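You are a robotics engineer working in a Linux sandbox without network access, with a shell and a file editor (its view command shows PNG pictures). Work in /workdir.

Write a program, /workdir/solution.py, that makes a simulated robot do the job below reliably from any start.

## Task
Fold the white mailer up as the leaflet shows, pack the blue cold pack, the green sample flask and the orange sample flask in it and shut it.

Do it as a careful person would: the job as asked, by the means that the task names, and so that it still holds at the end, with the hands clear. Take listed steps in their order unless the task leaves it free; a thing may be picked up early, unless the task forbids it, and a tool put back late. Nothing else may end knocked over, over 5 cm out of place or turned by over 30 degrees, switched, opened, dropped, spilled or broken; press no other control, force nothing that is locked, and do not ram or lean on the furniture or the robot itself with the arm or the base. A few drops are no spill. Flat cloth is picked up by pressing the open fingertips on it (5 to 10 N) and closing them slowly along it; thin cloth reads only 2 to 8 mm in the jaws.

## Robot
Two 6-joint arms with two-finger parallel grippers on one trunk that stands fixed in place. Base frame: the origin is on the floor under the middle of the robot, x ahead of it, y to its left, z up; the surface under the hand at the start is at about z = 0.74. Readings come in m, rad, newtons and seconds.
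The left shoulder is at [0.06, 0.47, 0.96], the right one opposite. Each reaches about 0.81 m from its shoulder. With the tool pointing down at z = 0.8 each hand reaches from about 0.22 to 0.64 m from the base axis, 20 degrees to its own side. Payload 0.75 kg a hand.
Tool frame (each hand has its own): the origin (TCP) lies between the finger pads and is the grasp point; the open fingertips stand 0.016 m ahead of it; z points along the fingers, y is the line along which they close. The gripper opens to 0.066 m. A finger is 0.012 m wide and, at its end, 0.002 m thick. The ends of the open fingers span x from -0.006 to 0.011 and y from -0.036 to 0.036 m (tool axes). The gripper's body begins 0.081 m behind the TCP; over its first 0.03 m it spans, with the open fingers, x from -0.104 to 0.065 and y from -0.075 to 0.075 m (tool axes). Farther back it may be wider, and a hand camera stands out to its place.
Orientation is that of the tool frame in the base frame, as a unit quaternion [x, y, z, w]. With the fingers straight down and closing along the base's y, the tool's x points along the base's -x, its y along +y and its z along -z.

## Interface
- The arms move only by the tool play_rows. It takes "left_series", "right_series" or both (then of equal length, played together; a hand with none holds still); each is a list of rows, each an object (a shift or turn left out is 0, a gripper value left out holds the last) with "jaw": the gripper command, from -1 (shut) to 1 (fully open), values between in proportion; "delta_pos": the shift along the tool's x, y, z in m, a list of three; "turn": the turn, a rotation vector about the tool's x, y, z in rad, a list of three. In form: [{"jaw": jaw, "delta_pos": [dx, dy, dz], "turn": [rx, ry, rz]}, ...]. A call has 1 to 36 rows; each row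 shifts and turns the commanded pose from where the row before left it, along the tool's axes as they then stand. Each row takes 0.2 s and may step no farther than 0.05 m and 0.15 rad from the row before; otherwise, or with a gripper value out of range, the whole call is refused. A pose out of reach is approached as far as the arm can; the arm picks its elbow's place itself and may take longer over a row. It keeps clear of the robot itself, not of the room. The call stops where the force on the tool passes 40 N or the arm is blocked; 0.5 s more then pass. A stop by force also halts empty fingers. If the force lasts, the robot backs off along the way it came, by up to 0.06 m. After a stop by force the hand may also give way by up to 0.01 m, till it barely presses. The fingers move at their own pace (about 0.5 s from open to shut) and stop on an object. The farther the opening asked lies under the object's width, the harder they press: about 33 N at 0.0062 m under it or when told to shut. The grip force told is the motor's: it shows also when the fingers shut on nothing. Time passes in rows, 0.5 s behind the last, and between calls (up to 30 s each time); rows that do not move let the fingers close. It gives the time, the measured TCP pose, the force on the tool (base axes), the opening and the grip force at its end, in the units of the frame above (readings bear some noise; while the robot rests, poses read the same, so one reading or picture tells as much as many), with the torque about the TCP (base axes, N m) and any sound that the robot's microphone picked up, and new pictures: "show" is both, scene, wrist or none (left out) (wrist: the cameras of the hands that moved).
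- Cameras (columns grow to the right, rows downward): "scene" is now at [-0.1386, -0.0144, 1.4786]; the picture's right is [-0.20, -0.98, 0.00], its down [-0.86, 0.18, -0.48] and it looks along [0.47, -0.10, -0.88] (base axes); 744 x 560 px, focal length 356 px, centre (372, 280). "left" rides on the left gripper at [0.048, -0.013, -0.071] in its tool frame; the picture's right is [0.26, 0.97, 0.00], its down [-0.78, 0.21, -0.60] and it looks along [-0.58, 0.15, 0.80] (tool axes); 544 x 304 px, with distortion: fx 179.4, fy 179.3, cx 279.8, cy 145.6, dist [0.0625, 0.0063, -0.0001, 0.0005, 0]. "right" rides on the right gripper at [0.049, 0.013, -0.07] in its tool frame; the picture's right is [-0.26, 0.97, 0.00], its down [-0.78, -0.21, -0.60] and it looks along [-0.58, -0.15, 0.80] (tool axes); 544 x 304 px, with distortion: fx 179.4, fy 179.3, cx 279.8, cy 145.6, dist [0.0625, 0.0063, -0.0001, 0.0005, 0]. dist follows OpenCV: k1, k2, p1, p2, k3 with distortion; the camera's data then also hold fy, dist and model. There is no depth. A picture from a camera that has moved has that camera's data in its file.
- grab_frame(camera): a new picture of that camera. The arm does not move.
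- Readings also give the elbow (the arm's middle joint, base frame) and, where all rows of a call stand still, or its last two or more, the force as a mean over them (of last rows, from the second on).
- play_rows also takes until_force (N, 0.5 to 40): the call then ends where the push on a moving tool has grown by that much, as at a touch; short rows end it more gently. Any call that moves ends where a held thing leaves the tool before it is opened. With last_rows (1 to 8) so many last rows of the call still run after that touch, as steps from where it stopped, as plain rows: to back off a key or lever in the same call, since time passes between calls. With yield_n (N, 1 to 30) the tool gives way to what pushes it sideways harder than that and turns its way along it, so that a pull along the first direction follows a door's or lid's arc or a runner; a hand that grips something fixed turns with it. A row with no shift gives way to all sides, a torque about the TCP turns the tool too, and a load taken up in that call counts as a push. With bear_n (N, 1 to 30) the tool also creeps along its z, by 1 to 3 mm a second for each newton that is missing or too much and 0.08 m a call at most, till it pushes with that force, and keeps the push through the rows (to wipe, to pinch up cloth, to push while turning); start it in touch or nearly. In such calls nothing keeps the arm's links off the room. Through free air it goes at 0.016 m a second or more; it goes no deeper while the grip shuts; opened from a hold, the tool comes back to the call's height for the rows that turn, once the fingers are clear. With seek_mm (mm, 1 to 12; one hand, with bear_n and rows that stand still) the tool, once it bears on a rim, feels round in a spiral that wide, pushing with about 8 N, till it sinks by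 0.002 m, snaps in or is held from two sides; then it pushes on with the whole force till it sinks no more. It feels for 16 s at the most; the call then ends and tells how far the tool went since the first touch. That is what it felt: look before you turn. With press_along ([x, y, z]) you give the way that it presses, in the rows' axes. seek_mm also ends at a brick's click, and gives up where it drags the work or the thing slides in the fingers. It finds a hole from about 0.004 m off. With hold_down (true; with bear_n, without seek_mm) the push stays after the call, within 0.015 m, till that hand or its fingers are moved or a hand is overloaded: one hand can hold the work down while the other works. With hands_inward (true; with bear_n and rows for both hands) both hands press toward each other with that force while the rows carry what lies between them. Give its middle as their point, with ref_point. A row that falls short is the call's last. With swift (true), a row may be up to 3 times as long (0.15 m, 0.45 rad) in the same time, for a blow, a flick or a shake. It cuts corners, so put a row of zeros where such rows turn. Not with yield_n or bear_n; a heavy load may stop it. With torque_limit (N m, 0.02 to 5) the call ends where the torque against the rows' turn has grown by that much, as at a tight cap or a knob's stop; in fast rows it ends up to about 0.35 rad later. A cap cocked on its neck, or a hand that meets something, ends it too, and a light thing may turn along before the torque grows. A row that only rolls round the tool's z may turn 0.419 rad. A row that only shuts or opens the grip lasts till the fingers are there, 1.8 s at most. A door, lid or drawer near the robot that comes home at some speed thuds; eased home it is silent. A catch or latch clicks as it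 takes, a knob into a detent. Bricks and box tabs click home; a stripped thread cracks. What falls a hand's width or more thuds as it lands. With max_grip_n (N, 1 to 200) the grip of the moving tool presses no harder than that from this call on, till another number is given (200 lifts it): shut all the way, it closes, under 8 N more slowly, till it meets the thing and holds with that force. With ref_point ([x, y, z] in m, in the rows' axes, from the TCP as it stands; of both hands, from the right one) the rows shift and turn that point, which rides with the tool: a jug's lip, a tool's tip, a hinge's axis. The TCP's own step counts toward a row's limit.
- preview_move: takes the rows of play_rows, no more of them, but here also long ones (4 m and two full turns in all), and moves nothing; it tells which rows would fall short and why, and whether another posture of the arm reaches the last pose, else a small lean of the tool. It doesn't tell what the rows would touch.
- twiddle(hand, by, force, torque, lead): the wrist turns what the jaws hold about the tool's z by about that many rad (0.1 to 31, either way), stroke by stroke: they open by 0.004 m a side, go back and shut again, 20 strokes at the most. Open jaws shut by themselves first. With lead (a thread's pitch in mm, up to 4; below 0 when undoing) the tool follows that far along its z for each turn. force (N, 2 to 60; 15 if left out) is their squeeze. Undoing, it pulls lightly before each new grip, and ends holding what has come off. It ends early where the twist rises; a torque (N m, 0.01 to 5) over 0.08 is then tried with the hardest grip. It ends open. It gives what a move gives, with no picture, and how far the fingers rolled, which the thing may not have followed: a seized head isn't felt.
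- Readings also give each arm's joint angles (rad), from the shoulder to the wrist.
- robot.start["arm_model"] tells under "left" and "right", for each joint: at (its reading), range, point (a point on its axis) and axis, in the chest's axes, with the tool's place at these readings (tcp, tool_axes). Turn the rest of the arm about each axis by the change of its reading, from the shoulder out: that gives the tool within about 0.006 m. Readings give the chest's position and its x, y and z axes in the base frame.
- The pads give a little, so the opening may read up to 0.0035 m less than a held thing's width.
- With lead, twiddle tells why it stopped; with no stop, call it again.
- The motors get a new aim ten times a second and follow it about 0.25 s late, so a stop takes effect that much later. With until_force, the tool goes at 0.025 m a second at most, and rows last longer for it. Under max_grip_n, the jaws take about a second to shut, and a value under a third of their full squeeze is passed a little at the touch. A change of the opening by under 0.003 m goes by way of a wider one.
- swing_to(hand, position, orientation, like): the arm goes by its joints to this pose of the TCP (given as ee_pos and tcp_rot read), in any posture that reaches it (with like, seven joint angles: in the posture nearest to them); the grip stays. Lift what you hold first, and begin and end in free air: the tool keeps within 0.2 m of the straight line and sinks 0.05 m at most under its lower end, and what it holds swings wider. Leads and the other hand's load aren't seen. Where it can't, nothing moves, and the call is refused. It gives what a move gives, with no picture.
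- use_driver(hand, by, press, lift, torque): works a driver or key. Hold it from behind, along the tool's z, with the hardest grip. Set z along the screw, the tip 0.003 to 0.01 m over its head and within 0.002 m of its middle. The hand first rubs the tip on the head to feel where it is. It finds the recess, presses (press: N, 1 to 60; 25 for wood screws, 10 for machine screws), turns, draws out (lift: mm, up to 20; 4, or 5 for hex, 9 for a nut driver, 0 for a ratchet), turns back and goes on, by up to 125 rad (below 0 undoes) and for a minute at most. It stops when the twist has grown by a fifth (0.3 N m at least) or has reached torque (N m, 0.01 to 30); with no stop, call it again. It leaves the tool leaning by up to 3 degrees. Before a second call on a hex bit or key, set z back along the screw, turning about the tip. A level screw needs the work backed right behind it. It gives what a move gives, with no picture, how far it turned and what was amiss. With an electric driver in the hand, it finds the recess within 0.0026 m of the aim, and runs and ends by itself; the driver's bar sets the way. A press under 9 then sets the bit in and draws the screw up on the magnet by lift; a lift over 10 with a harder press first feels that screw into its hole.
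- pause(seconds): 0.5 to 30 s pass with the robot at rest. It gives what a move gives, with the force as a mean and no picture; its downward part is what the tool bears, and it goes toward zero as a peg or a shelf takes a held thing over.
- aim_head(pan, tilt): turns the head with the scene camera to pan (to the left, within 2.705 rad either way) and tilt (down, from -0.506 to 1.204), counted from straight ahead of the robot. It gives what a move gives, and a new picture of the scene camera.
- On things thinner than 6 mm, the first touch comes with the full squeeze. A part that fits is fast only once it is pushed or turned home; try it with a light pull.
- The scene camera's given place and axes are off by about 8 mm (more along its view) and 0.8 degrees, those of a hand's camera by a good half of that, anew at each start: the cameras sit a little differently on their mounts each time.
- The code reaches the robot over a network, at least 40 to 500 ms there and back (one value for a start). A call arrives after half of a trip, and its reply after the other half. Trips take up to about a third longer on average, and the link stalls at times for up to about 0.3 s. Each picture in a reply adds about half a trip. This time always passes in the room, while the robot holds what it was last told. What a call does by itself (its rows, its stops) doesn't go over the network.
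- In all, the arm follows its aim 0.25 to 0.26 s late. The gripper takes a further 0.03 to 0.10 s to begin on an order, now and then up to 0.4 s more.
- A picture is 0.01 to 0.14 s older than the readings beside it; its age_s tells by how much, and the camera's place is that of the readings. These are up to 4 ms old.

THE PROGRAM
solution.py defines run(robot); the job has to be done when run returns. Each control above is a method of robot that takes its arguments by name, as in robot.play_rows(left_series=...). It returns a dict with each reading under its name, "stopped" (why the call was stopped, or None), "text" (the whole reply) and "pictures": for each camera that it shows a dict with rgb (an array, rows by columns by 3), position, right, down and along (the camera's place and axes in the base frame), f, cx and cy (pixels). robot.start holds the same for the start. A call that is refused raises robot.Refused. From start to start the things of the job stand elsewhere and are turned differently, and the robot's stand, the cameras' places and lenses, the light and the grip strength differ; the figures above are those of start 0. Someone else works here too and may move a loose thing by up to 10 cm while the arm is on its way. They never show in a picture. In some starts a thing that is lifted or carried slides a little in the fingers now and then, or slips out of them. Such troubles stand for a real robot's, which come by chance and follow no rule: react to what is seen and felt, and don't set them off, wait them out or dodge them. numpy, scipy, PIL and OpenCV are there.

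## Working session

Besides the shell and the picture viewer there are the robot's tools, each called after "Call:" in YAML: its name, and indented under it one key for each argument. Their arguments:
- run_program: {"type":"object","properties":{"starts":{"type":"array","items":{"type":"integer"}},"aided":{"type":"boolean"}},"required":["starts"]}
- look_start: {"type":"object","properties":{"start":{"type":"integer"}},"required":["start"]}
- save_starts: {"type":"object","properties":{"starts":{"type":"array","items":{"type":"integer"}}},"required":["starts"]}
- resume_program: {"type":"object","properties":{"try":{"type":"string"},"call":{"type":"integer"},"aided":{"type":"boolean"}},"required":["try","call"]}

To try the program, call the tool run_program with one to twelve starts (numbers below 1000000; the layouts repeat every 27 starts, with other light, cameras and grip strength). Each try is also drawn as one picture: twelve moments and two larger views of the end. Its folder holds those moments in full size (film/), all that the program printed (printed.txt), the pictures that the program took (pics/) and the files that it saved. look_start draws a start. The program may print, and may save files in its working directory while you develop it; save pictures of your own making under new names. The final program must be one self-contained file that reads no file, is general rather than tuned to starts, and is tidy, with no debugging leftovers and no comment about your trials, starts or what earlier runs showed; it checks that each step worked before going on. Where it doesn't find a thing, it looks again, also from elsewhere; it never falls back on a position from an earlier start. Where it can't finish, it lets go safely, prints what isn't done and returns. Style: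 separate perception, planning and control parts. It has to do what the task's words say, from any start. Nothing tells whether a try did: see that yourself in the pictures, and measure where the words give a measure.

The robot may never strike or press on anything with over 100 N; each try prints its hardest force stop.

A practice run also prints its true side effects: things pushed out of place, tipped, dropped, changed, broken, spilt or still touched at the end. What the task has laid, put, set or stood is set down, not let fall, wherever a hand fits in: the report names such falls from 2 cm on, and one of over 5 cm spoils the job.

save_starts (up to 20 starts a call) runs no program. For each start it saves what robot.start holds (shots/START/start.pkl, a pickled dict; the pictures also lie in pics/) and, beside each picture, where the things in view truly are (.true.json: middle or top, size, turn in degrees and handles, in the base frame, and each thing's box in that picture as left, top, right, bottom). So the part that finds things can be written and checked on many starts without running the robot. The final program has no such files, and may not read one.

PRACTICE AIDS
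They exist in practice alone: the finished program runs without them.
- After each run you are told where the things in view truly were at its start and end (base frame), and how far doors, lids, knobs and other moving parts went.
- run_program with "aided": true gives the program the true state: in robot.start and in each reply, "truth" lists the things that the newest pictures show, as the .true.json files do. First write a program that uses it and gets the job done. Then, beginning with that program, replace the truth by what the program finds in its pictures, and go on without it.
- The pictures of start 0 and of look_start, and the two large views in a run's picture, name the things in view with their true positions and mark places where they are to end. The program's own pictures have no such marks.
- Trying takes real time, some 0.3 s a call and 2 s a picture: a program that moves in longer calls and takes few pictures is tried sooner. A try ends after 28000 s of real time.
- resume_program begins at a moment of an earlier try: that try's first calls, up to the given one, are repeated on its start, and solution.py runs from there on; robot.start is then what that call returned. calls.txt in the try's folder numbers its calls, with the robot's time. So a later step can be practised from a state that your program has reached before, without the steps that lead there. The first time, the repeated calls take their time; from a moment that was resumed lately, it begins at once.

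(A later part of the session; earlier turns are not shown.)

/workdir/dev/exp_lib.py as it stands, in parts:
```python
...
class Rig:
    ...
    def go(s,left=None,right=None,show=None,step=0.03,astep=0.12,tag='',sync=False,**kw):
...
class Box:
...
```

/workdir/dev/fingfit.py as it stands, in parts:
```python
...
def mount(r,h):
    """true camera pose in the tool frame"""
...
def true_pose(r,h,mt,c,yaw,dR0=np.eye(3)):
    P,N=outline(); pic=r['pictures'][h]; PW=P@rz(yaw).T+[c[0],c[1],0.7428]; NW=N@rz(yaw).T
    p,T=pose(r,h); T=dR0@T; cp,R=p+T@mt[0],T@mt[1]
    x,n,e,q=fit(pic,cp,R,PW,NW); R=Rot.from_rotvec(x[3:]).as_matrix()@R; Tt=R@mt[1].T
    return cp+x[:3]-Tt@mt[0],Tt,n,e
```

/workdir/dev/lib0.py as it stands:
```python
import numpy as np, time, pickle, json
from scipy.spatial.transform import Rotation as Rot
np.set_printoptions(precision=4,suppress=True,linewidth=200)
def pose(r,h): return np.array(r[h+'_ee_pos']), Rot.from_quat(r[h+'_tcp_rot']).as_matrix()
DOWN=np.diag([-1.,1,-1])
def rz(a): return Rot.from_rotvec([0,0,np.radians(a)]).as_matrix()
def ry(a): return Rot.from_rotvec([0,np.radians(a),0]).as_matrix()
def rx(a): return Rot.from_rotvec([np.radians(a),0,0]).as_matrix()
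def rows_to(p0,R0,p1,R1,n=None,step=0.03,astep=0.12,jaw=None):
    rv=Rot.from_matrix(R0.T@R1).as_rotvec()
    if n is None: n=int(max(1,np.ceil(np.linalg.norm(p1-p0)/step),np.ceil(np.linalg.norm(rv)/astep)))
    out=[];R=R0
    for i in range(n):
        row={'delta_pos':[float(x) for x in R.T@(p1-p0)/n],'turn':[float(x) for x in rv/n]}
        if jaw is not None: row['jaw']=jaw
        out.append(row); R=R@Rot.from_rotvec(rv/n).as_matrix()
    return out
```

```bash
cd /workdir
cat > dev/kin.py <<'E'
class Kin:
    def __init__(s,start,h):
        m=start['arm_model'][h]; k=[0,1,3,4,5,6]; s.k=k
        s.q0=np.array(m['at'])[k]; s.lim=np.array(m['range'])[k]; s.pt=np.array(m['point'])[k]+start['chest position']
        s.ax=np.array(m['axis'])[k]; s.ax/=np.linalg.norm(s.ax,axis=1,keepdims=True)
        s.p0=np.array(m['tcp'])+start['chest position']; s.R0=Rot.from_matrix(np.array(m['tool_axes']).T).as_matrix()
    def fk(s,q):
        R=np.eye(3);t=np.zeros(3);A=[];P=[]
        Q=Rot.from_rotvec(s.ax*(q-s.q0)[:,None]).as_matrix()
        for i in range(6):
            A.append(R@s.ax[i]);P.append(R@s.pt[i]+t)
            t=R@(s.pt[i]-Q[i]@s.pt[i])+t; R=R@Q[i]
        p=R@s.p0+t; A=np.array(A);P=np.array(P)
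        return p,R@s.R0,np.vstack([np.cross(A,p-P).T,A.T]),P
    def ik(s,p,R,q):
        q=np.array(q,float)
        for i in range(40):
            p1,R1,J,_=s.fk(q); e=np.r_[p-p1,0.2*Rot.from_matrix(R@R1.T).as_rotvec()]; J[3:]*=0.2
            if np.linalg.norm(e)<2e-4: break
            d=J.T@np.linalg.solve(J@J.T+1e-4*np.eye(6),e); d*=min(1,.4/abs(d).max())
            q=np.clip(q+d,s.lim[:,0],s.lim[:,1])
        return q,np.linalg.norm(e)
def joints(r,h): return np.array(r[h+'_joint angles'])[[0,1,3,4,5,6]]
E
cat > dev/mk.sh <<'E'
cat dev/lib0.py dev/flatfit.py dev/fingfit.py dev/kin.py dev/exp_lib.py - > solution.py
E
sh dev/mk.sh <<'E'
def run(robot):
    import sys; sys.stdout=open('log.txt','w')
    g=Rig(robot); W=Box(robot.start); rng=np.random.default_rng(1)
    for h,o in (('right','left'),('left','right')):
        K=Kin(robot.start,h); sg=1 if h=='left' else -1
        g.go(**{o:([0.36,-sg*0.42,1.0],DOWN)})
        g.go(**{h:(W(0.06,0.1*sg+0.05,0.18),rz(-50*(h=='left'))@ry(10)@DOWN)},show='wrist')
        n=0
        while n<24:
            p=W(rng.uniform(0.02,0.22),rng.uniform(-.22,.22),rng.uniform(0.05,0.16))
            az=np.degrees(np.arctan2(p[1]-sg*.47,p[0]-.06)); t=rng.uniform(-35,35,2)
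            R=rx(t[0])@ry(t[1])@rz(az+rng.uniform(-130,130))@DOWN
            if p[0]<0.31: continue
            # the camera has to see the blank
            c=p+R@[.048,0,-.07]; d=R@[-.35,0,.93]; hit=c+d*(0.74-c[2])/d[2]
            if d[2]>-.4 or np.linalg.norm((hit-W(0.08,0))[:2])>0.16: continue
            q=joints(g.r,h); p0,R0=g.cmd[h]; ok=True; rv=Rot.from_matrix(R0.T@R).as_rotvec()
            for f in np.linspace(.1,1,10):
                q,e=K.ik(p0+f*(p-p0),R0@Rot.from_rotvec(f*rv).as_matrix(),q); ok&=e<1e-3 and q[4]>0.3 and q[2]>0.3
            if not ok or np.linalg.norm(rv)>2: continue
            g.go(**{h:[(p,R),(p,R)]},show='wrist'); n+=1
        g.go(**{h:(g.cmd[h][0]+[0,0,.08],g.cmd[h][1])})
    pickle.dump([robot.start]+g.log,open('log.pkl','wb')); sys.stdout.flush()
E
```

```text
(no output)
```

Call:
run_program:
  starts: [6,12]
  aided: true

```text
start 6: the program ran to its end; ended at 224 s after 54 calls; force stops 0; side effects: none; picture: runs/012_start6/film.png
truly, at the start (base frame, m): white mailer middle [0.263, -0.204, 0.741], turned -91.0 degrees; blue cold pack middle [0.353, 0.103, 0.748], turned -2.0 degrees; white mailer inside top [0.267, -0.204, 0.743], turned -91.0 degrees; green sample flask middle [0.52, 0.022, 0.749], turned -88.0 degrees; orange sample flask middle [0.414, -0.417, 0.749], turned -76.0 degrees; white mailer right lid wing middle [0.451, -0.318, 0.741], turned to 0.0 degrees (shut 90.0, open 0.0); white mailer left inner wall middle [0.268, 0.008, 0.741], turned to 0.0 degrees (shut 90.0, open 0.0); white mailer left back ear middle [0.36, -0.089, 0.741], turned to 0.0 degrees (shut 90.0, open 0.0); white mailer left wall top middle [0.267, -0.032, 0.741], turned to 0.0 degrees (shut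 90.0, open 0.0); white mailer right back ear middle [0.355, -0.322, 0.741], turned to 0.0 degrees (shut 90.0, open 0.0); white mailer left outer wall middle [0.266, -0.073, 0.741], turned to -0.0 degrees (shut 90.0, open 0.0); white mailer left lid wing middle [0.456, -0.098, 0.741], turned to 0.0 degrees (shut 90.0, open 0.0); white mailer lid middle [0.454, -0.208, 0.741], turned to -0.0 degrees (shut 90.0, open 0.0); white mailer right wall top middle [0.259, -0.375, 0.741], turned to 0.0 degrees (shut 90.0, open 0.0); white mailer right inner wall middle [0.258, -0.416, 0.741], turned to 0.0 degrees (shut 90.0, open 0.0); white mailer right outer wall middle [0.26, -0.335, 0.741], turned to -0.0 degrees (shut 90.0, open 0.0)
truly, at the end (base frame, m): white mailer middle [0.263, -0.204, 0.741], turned -91.0 degrees; blue cold pack middle [0.353, 0.103, 0.748], turned -2.0 degrees; white mailer inside top [0.267, -0.204, 0.743], turned -91.0 degrees; green sample flask middle [0.52, 0.022, 0.749], turned -88.0 degrees; orange sample flask middle [0.414, -0.417, 0.749], turned -76.0 degrees; white mailer left back ear middle [0.36, -0.089, 0.741], turned to 0.0 degrees (shut 90.0, open 0.0); white mailer left wall top middle [0.267, -0.032, 0.741], turned to 0.0 degrees (shut 90.0, open 0.0); white mailer left inner wall middle [0.268, 0.008, 0.741], turned to 0.0 degrees (shut 90.0, open 0.0); white mailer left outer wall middle [0.266, -0.073, 0.741], turned to -0.0 degrees (shut 90.0, open 0.0); white mailer left lid wing middle [0.456, -0.098, 0.741], turned to 0.0 degrees (shut 90.0, open 0.0); white mailer back wall middle [0.359, -0.206, 0.741], turned to -0.0 degrees (shut 90.0, open 0.0); white mailer right back ear middle [0.355, -0.322, 0.741], turned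 to 0.0 degrees (shut 90.0, open 0.0); white mailer right inner wall middle [0.258, -0.416, 0.741], turned to 0.0 degrees (shut 90.0, open 0.0); white mailer right wall top middle [0.259, -0.375, 0.741], turned to 0.0 degrees (shut 90.0, open 0.0); white mailer right outer wall middle [0.26, -0.335, 0.741], turned to -0.0 degrees (shut 90.0, open 0.0); white mailer lid middle [0.454, -0.208, 0.741], turned to -0.0 degrees (shut 90.0, open 0.0)
truly, parts that move: white mailer right lid wing turns from 90 (shut) to 0 (open) degrees: 0 at the start, 0 to 0 on the way, 0 at the end; white mailer left inner wall turns from 90 (shut) to 0 (open) degrees: 0 at the start, 0 to 0 on the way, 0 at the end; white mailer left back ear turns from 90 (shut) to 0 (open) degrees: 0 at the start, 0 to 0 on the way, 0 at the end; white mailer left wall top turns from 90 (shut) to 0 (open) degrees: 0 at the start, 0 to 0 on the way, 0 at the end; white mailer right back ear turns from 90 (shut) to 0 (open) degrees: 0 at the start, 0 to 0 on the way, 0 at the end; white mailer left outer wall turns from 90 (shut) to 0 (open) degrees: -0 at the start, -0 to -0 on the way, -0 at the end; white mailer left lid wing turns from 90 (shut) to 0 (open) degrees: 0 at the start, 0 to 0 on the way, 0 at the end; white mailer lid turns from 90 (shut) to 0 (open) degrees: -0 at the start, -0 to -0 on the way, -0 at the end

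start 12: the program ran to its end; ended at 339 s after 54 calls; force stops 0; side effects: none; picture: runs/012_start12/film.png
truly, at the start (base frame, m): white mailer middle [0.283, -0.229, 0.741], turned -101.0 degrees; blue cold pack middle [0.413, 0.09, 0.748], turned 28.0 degrees; white mailer inside top [0.287, -0.229, 0.743], turned -101.0 degrees; green sample flask middle [0.537, 0.027, 0.749], turned -93.0 degrees; orange sample flask middle [0.542, -0.462, 0.749], turned -80.0 degrees; white mailer left inner wall middle [0.322, -0.02, 0.741], turned to 0.0 degrees (shut 90.0, open 0.0); white mailer left wall top middle [0.315, -0.06, 0.741], turned to 0.0 degrees (shut 90.0, open 0.0); white mailer left outer wall middle [0.307, -0.1, 0.741], turned to -0.0 degrees (shut 90.0, open 0.0); white mailer left front ear middle [0.211, -0.096, 0.741], turned to -0.0 degrees (shut 90.0, open 0.0); white mailer left back ear middle [0.398, -0.132, 0.741], turned to 0.0 degrees (shut 90.0, open 0.0); white mailer front wall middle [0.188, -0.211, 0.741], turned to -0.0 degrees (shut 90.0, open 0.0); white mailer back wall middle [0.378, -0.247, 0.741], turned to -0.0 degrees (shut 90.0, open 0.0); white mailer left lid wing middle [0.491, -0.156, 0.741], turned to 0.0 degrees (shut 90.0, open 0.0); white mailer right back ear middle [0.355, -0.361, 0.741], turned to 0.0 degrees (shut 90.0, open 0.0); white mailer right lid wing middle [0.45, -0.372, 0.741], turned to 0.0 degrees (shut 90.0, open 0.0); white mailer right outer wall middle [0.258, -0.357, 0.741], turned to -0.0 degrees (shut 90.0, open 0.0)
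truly, at the end (base frame, m): white mailer middle [0.283, -0.229, 0.741], turned -101.0 degrees; blue cold pack middle [0.413, 0.09, 0.748], turned 28.0 degrees; white mailer inside top [0.287, -0.229, 0.743], turned -101.0 degrees; green sample flask middle [0.537, 0.027, 0.749], turned -93.0 degrees; orange sample flask middle [0.542, -0.462, 0.749], turned -80.0 degrees; white mailer left back ear middle [0.398, -0.132, 0.741], turned to 0.0 degrees (shut 90.0, open 0.0); white mailer left outer wall middle [0.307, -0.1, 0.741], turned to -0.0 degrees (shut 90.0, open 0.0); white mailer left wall top middle [0.315, -0.06, 0.741], turned to 0.0 degrees (shut 90.0, open 0.0); white mailer left lid wing middle [0.491, -0.156, 0.741], turned to 0.0 degrees (shut 90.0, open 0.0); white mailer left inner wall middle [0.322, -0.02, 0.741], turned to 0.0 degrees (shut 90.0, open 0.0); white mailer back wall middle [0.378, -0.247, 0.741], turned to -0.0 degrees (shut 90.0, open 0.0); white mailer lid middle [0.471, -0.264, 0.741], turned to -0.0 degrees (shut 90.0, open 0.0); white mailer left front ear middle [0.211, -0.096, 0.741], turned to -0.0 degrees (shut 90.0, open 0.0); white mailer right back ear middle [0.355, -0.361, 0.741], turned to 0.0 degrees (shut 90.0, open 0.0); white mailer right lid wing middle [0.45, -0.372, 0.741], turned to 0.0 degrees (shut 90.0, open 0.0); white mailer front wall middle [0.188, -0.211, 0.741], turned to -0.0 degrees (shut 90.0, open 0.0)
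truly, parts that move: white mailer left inner wall turns from 90 (shut) to 0 (open) degrees: 0 at the start, 0 to 0 on the way, 0 at the end; white mailer left wall top turns from 90 (shut) to 0 (open) degrees: 0 at the start, 0 to 0 on the way, 0 at the end; white mailer left outer wall turns from 90 (shut) to 0 (open) degrees: -0 at the start, -0 to -0 on the way, -0 at the end; white mailer left front ear turns from 90 (shut) to 0 (open) degrees: -0 at the start, -0 to -0 on the way, -0 at the end; white mailer left back ear turns from 90 (shut) to 0 (open) degrees: 0 at the start, 0 to 0 on the way, 0 at the end; white mailer front wall turns from 90 (shut) to 0 (open) degrees: -0 at the start, -0 to -0 on the way, -0 at the end; white mailer back wall turns from 90 (shut) to 0 (open) degrees: -0 at the start, -0 to -0 on the way, -0 at the end; white mailer left lid wing turns from 90 (shut) to 0 (open) degrees: 0 at the start, 0 to 0 on the way, 0 at the end
```

```bash
cd /workdir; grep -c SYNC runs/012*/log.txt; grep SYNC runs/012_start6/log.txt | cut -c1-250 | head -5; cat > tmp/t4.py <<'E'
import pickle,sys,json
for f in ('lib0','flatfit','fingfit','kin'): exec(open(f'dev/{f}.py').read())
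np.set_printoptions(precision=1)
D={}
for s,c,yaw in ((6,[.263,-.204],-1),(12,[.283,-.229],-11)):
    log=pickle.load(open(f'runs/012_start{s}/log.pkl','rb'))
    for h in ('right','left'):
        K=Kin(log[0],h); rs=[r for r in log[1:] if h in r['pictures']]; mt=mount(rs[0],h); out=[]
        p,T,n,e=true_pose(rs[0],h,mt,c,yaw); dR=T@pose(rs[0],h)[1].T
        fe=[]
        for r in rs:
            p,T,n,e=true_pose(r,h,mt,c,yaw,dR); q,Q=pose(r,h); f=K.fk(joints(r,h)); fe.append(np.linalg.norm(f[0]-q))
            if n>70 and e<.4: out.append(dict(q=joints(r,h),p=q,R=Q,e=np.r_[p-q,Rot.from_matrix(T@Q.T).as_rotvec()],J=f[2],P=f[3],F=r[h+'_ft_force'],Tq=r[h+'_wrist_torque'],n=n))
        D[s,h]=out; E=np.array([o['e'] for o in out])
        print(s,h,len(out),'fk err',np.max(fe)*1000,'mean',E.mean(0)[:3]*1000,np.degrees(E.mean(0)[3:]),'sd',E.std(0)[:3]*1000,np.degrees(E.std(0)[3:]))
pickle.dump(D,open('tmp/D.pkl','wb'))
E
python3 tmp/t4.py; cat > tmp/t5.py <<'E'
import pickle,numpy as np
np.set_printoptions(precision=2,suppress=True,linewidth=200)
D=pickle.load(open('tmp/D.pkl','rb'))
def sk(v): return np.array([[0,-v[2],v[1]],[v[2],0,-v[0]],[-v[1],v[0],0]])
Z=np.zeros((3,3));I=np.eye(3)
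def grav(o):
    # gravity torque of lumped masses
    P=o['P'];J=o['J']; ms=[(1,(P[1]+P[2])/2,.8),(2,(P[2]+P[4])/2,.9),(4,(P[4]+o['p'])/2,.7)]; t=np.zeros(6)
    for k,c,m in ms:
        for i in range(k+1): t[i]+=J[3:,i]@np.cross(c-P[i],[0,0,-9.8*m])
    return t
B=dict(joint=lambda o:o['J'],worldT=lambda o:np.vstack([I,Z]),worldR=lambda o:np.vstack([Z,I]),toolT=lambda o:np.vstack([o['R'],Z]),toolR=lambda o:np.vstack([Z,o['R']]),
  baseR=lambda o:np.vstack([-sk(o['p']-o['P'][1]),I]),sag=lambda o:(o['J']*grav(o))[:,[1,2,4]],scale=lambda o:o['J']*(o['q']-[0,.4,1.5,0,1.2,0]),
  fric=lambda o:o['J']*np.tanh(o['J'].T@np.r_[o['F'],o['Tq']]/.2))
for key,obs in D.items():
    print(key)
    for mdl in (['worldT','worldR'],['joint'],['joint','worldT'],['joint','worldT','toolT','toolR'],['joint','worldT','toolT','toolR','sag'],['joint','worldT','toolT','toolR','baseR'],['joint','worldT','toolT','toolR','scale'],['joint','worldT','toolT','toolR','fric'],['worldT','worldR','toolT','toolR']):
        w=np.r_[[1]*3,[.2]*3]
        A=np.vstack([np.hstack([B[m](o) for m in mdl])*w[:,None] for o in obs]); b=np.concatenate([o['e']*w for o in obs])
        x=np.linalg.solve(A.T@A+1e-4*np.eye(A.shape[1]),A.T@b); r=(b-A@x).reshape(-1,6)/w
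        print('  ','+'.join(mdl),'res mm',r[:,:3].std(0)*1000,'deg',np.degrees(r[:,3:].std(0)), (x*1000).round(0) if len(mdl)==4 else '')
E
python3 tmp/t5.py
```

```text
runs/012_start12/log.txt:1
runs/012_start6/log.txt:1
#29  l [ 0.3288 -0.0119  0.9305] err [ 3.2 43.2 10.5] [-0.6 -1.1  4.7] F [-4.1, 8.2, 0.5] w 0.0658 SYNC  base [0.263, -0.204, 0.741] yaw -1 tilt 0 | left hand out of reach, approached as far as the arm can: row 16 (row 16: the arm is stretched; short
6 right 24 fk err 0.8822525384756884 mean [ 1.1  2.1 -0.6] [-2.4 -1.7  5.2] sd [2.2 3.2 2.8] [0.3 0.5 0.6]
6 left 23 fk err 1.4895436293879907 mean [0.4 0.6 2.4] [-1.1  2.   2.8] sd [1.4 1.5 1.6] [0.4 0.3 0.3]
12 right 21 fk err 0.9354888669155237 mean [ 0.6 -7.4  2.1] [ 2.3  3.5 -3.4] sd [2.9 7.2 3.5] [1.5 0.9 1. ]
12 left 24 fk err 1.0906608316168525 mean [-4.7 -7.3  2.2] [-0.3 -1.7 -1.1] sd [1.7 1.5 2.3] [0.5 0.3 0.6]
(6, 'right')
   worldT+worldR res mm [2.19 3.17 2.77] deg [0.35 0.52 0.6 ] 
   joint res mm [1.06 1.44 1.05] deg [0.27 0.28 0.28] 
   joint+worldT res mm [1.08 1.32 1.08] deg [0.26 0.26 0.28] 
   joint+worldT+toolT+toolR res mm [0.82 0.75 1.  ] deg [0.24 0.21 0.25] [ 24.   5.  -0. -62.  -6.  -9.   1.   1.   2.  -1.   0.   1.   5.   1. -30.]
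   joint+worldT+toolT+toolR+sag res mm [0.86 0.76 1.  ] deg [0.21 0.19 0.25] 
   joint+worldT+toolT+toolR+baseR res mm [0.8  0.74 0.97] deg [0.23 0.21 0.25] 
   joint+worldT+toolT+toolR+scale res mm [0.75 0.7  1.02] deg [0.2  0.2  0.23] 
   joint+worldT+toolT+toolR+fric res mm [0.82 0.74 1.  ] deg [0.24 0.2  0.24] 
   worldT+worldR+toolT+toolR res mm [2.2  3.02 2.68] deg [0.3  0.51 0.6 ] [  1.   2.  -1. -41. -30.  83.  -0.  -1.  -1.  -0.   1.  -8.]
(6, 'left')
   worldT+worldR res mm [1.4  1.45 1.63] deg [0.37 0.28 0.25] 
   joint res mm [0.92 0.97 1.02] deg [0.18 0.24 0.23] 
   joint+worldT res mm [0.93 0.91 1.05] deg [0.17 0.22 0.24] 
   joint+worldT+toolT+toolR res mm [0.67 0.87 1.03] deg [0.2 0.2 0.2] [-12.  -4.  -0.  31.   3.  10.  -3.  -1.  -2.  -1.   0.  -2.   0.   1. -21.]
   joint+worldT+toolT+toolR+sag res mm [0.65 0.87 0.99] deg [0.2 0.2 0.2] 
   joint+worldT+toolT+toolR+baseR res mm [0.69 0.88 0.98] deg [0.19 0.18 0.19] 
   joint+worldT+toolT+toolR+scale res mm [0.67 0.86 1.01] deg [0.2  0.19 0.19] 
   joint+worldT+toolT+toolR+fric res mm [0.65 0.83 1.01] deg [0.21 0.2  0.18] 
   worldT+worldR+toolT+toolR res mm [1.32 1.35 1.46] deg [0.2  0.23 0.27] [  1.   1.   1. -18.  30.  33.  -1.  -1.  -1.  -1.   0. -17.]
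(12, 'right')
   worldT+worldR res mm [2.85 7.24 3.52] deg [1.48 0.86 0.99] 
   joint res mm [1.99 2.05 1.57] deg [0.4  0.39 0.39] 
   joint+worldT res mm [1.28 1.35 1.46] deg [0.36 0.32 0.37] 
   joint+worldT+toolT+toolR res mm [0.95 1.07 1.18] deg [0.31 0.32 0.33] [-28.  -7.   7.  79.  35. -13.   7.  -3.   0.  -1.  -1.  -1.  -5.   2.  -3.]
   joint+worldT+toolT+toolR+sag res mm [0.96 1.03 1.16] deg [0.31 0.31 0.33] 
   joint+worldT+toolT+toolR+baseR res mm [0.92 1.   1.14] deg [0.29 0.28 0.33] 
   joint+worldT+toolT+toolR+scale res mm [1.   1.05 1.12] deg [0.32 0.28 0.24] 
   joint+worldT+toolT+toolR+fric res mm [0.95 1.04 1.17] deg [0.32 0.3  0.33] 
   worldT+worldR+toolT+toolR res mm [3.39 5.79 3.35] deg [0.76 0.79 0.92] [  -0.   -8.    6.   39.   53. -114.   -4.    0.    5.   -2.    6.  -59.]
(12, 'left')
   worldT+worldR res mm [1.67 1.45 2.34] deg [0.48 0.3  0.64] 
   joint res mm [1.21 0.87 1.48] deg [0.22 0.28 0.3 ] 
   joint+worldT res mm [1.21 0.93 1.49] deg [0.19 0.27 0.29] 
   joint+worldT+toolT+toolR res mm [1.06 0.82 1.46] deg [0.2  0.25 0.28] [ 20.  -0.  -5. -30. -15.   3.   1.   0.  -1.  -1.   0.   0.   1.   3.  -7.]
   joint+worldT+toolT+toolR+sag res mm [1.04 0.83 1.45] deg [0.2  0.25 0.28] 
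   joint+worldT+toolT+toolR+baseR res mm [1.05 0.83 1.45] deg [0.2  0.25 0.28] 
   joint+worldT+toolT+toolR+scale res mm [1.05 0.84 1.43] deg [0.2  0.25 0.26] 
   joint+worldT+toolT+toolR+fric res mm [1.05 0.8  1.34] deg [0.21 0.25 0.27] 
   worldT+worldR+toolT+toolR res mm [1.11 1.54 2.24] deg [0.2  0.29 0.54] [ -5.  -8.  -1.   2. -43. -47.  -1.   0.  -3.   2.   3. -33.]
```

```bash
cd /workdir
cat > tmp/t6.py <<'E'
import pickle,sys,json,re
for f in ('lib0','flatfit','fingfit','kin'): exec(open(f'dev/{f}.py').read())
np.set_printoptions(precision=1)
for s in (6,12):
    log=pickle.load(open(f'runs/012_start{s}/log.pkl','rb'))
    L={int(l.split()[0][1:]):l for l in open(f'runs/012_start{s}/log.txt')}
    for h in ('right','left'):
        K=Kin(log[0],h); E=[];S=[];T=[];Q=[]
        for i,r in enumerate(log):
            if i<2 or h not in r['pictures'] or 'SYNC' in L[i] or 'SYNC' in L.get(i-1,''): continue
            a=[np.array(x.split(),float) for x in re.findall(r'\[([^\]]*)\]',L[i].replace(',',''))[:3]]
            q=joints(r,h); J=K.fk(q)[2]; E.append(np.linalg.solve(J,np.r_[a[1]/1000,np.radians(a[2])])); Q.append(q)
            p1,R1=pose(r,h);p0,R0=pose(log[i-1],h)
            S.append(np.linalg.solve(J,np.r_[p1-p0,Rot.from_matrix(R1@R0.T).as_rotvec()])); T.append(J.T@np.r_[r[h+'_ft_force'],r[h+'_wrist_torque']])
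        E=np.array(E)*1000;S=np.sign(S);T=np.array(T)
        print(s,h)
        for j in range(6):
            A=np.c_[S[:,j],np.ones(len(S))]; x=np.linalg.lstsq(A,E[:,j],rcond=None)[0]; y=np.linalg.lstsq(A,T[:,j],rcond=None)[0]; k=np.polyfit(E[:,j]/1000,T[:,j],1)
            print('  j',j,'err mrad: dir,bias',x,'res',(E[:,j]-A@x).std().round(1),' torque',y.round(2).tolist(),'res',(T[:,j]-A@y).std().round(2),'k',k[0].round(0),'corr',np.corrcoef(E[:,j],T[:,j])[0,1].round(2))
E
python3 tmp/t6.py
```

```text
6 right
  j 0 err mrad: dir,bias [-4.  -0.4] res 2.3  torque [-0.34, -0.05] res 0.78 k 68.0 corr 0.36
  j 1 err mrad: dir,bias [-5.8  4.4] res 8.6  torque [0.41, 0.53] res 0.76 k -17.0 corr -0.2
  j 2 err mrad: dir,bias [-7.6 -0.1] res 4.0  torque [-3.29, 0.44] res 0.72 k 341.0 corr 0.87
  j 3 err mrad: dir,bias [-1.2 -7.1] res 6.1  torque [-0.0, -0.05] res 0.25 k 9.0 corr 0.22
  j 4 err mrad: dir,bias [-1.   1.1] res 3.7  torque [1.83, 0.13] res 1.4 k -106.0 corr -0.19
  j 5 err mrad: dir,bias [-5.5  3.5] res 5.8  torque [-0.11, 0.02] res 0.05 k 11.0 corr 0.73
6 left
  j 0 err mrad: dir,bias [-2.4  2.8] res 2.4  torque [-0.2, 0.06] res 0.81 k 36.0 corr 0.15
  j 1 err mrad: dir,bias [-12.5  16.6] res 5.1  torque [0.05, 0.59] res 0.88 k -13.0 corr -0.19
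  j 2 err mrad: dir,bias [-4.7 -7.1] res 7.4  torque [-2.68, -0.36] res 1.51 k 209.0 corr 0.62
  j 3 err mrad: dir,bias [-0.5 -0.7] res 4.5  torque [-0.07, -0.04] res 0.17 k 3.0 corr 0.08
  j 4 err mrad: dir,bias [-2.2  3.1] res 5.6  torque [1.94, 0.18] res 1.45 k -81.0 corr -0.2
  j 5 err mrad: dir,bias [-4.8 -6.3] res 4.9  torque [-0.11, 0.0] res 0.05 k 13.0 corr 0.74
12 right
  j 0 err mrad: dir,bias [-3.7  0.4] res 2.9  torque [-0.2, 0.05] res 0.5 k 30.0 corr 0.25
  j 1 err mrad: dir,bias [-5.3  5.5] res 9.9  torque [0.05, 0.4] res 0.48 k 8.0 corr 0.17
  j 2 err mrad: dir,bias [-7.6 -1.7] res 6.1  torque [-2.24, 0.08] res 1.01 k 182.0 corr 0.72
  j 3 err mrad: dir,bias [-3.3 -6.1] res 5.4  torque [-0.06, -0.02] res 0.19 k 6.0 corr 0.19
  j 4 err mrad: dir,bias [-3.5  3.1] res 5.1  torque [1.04, 0.02] res 1.22 k -120.0 corr -0.46
  j 5 err mrad: dir,bias [-4.7  5.5] res 5.9  torque [-0.07, 0.01] res 0.06 k 6.0 corr 0.47
12 left
  j 0 err mrad: dir,bias [-2.6  3. ] res 4.4  torque [-0.29, 0.27] res 1.07 k 68.0 corr 0.32
  j 1 err mrad: dir,bias [-16.2   6.2] res 12.1  torque [0.06, 0.7] res 0.95 k -3.0 corr -0.05
  j 2 err mrad: dir,bias [-8.  23.9] res 25.8  torque [-2.44, 0.2] res 1.79 k 46.0 corr 0.41
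  j 3 err mrad: dir,bias [-3.2 -1.9] res 5.9  torque [0.02, -0.01] res 0.18 k 3.0 corr 0.12
  j 4 err mrad: dir,bias [-3.2  1.9] res 14.4  torque [0.51, 0.14] res 2.7 k -35.0 corr -0.19
  j 5 err mrad: dir,bias [-4.5 -7. ] res 7.4  torque [-0.1, -0.0] res 0.05 k 7.0 corr 0.49
```

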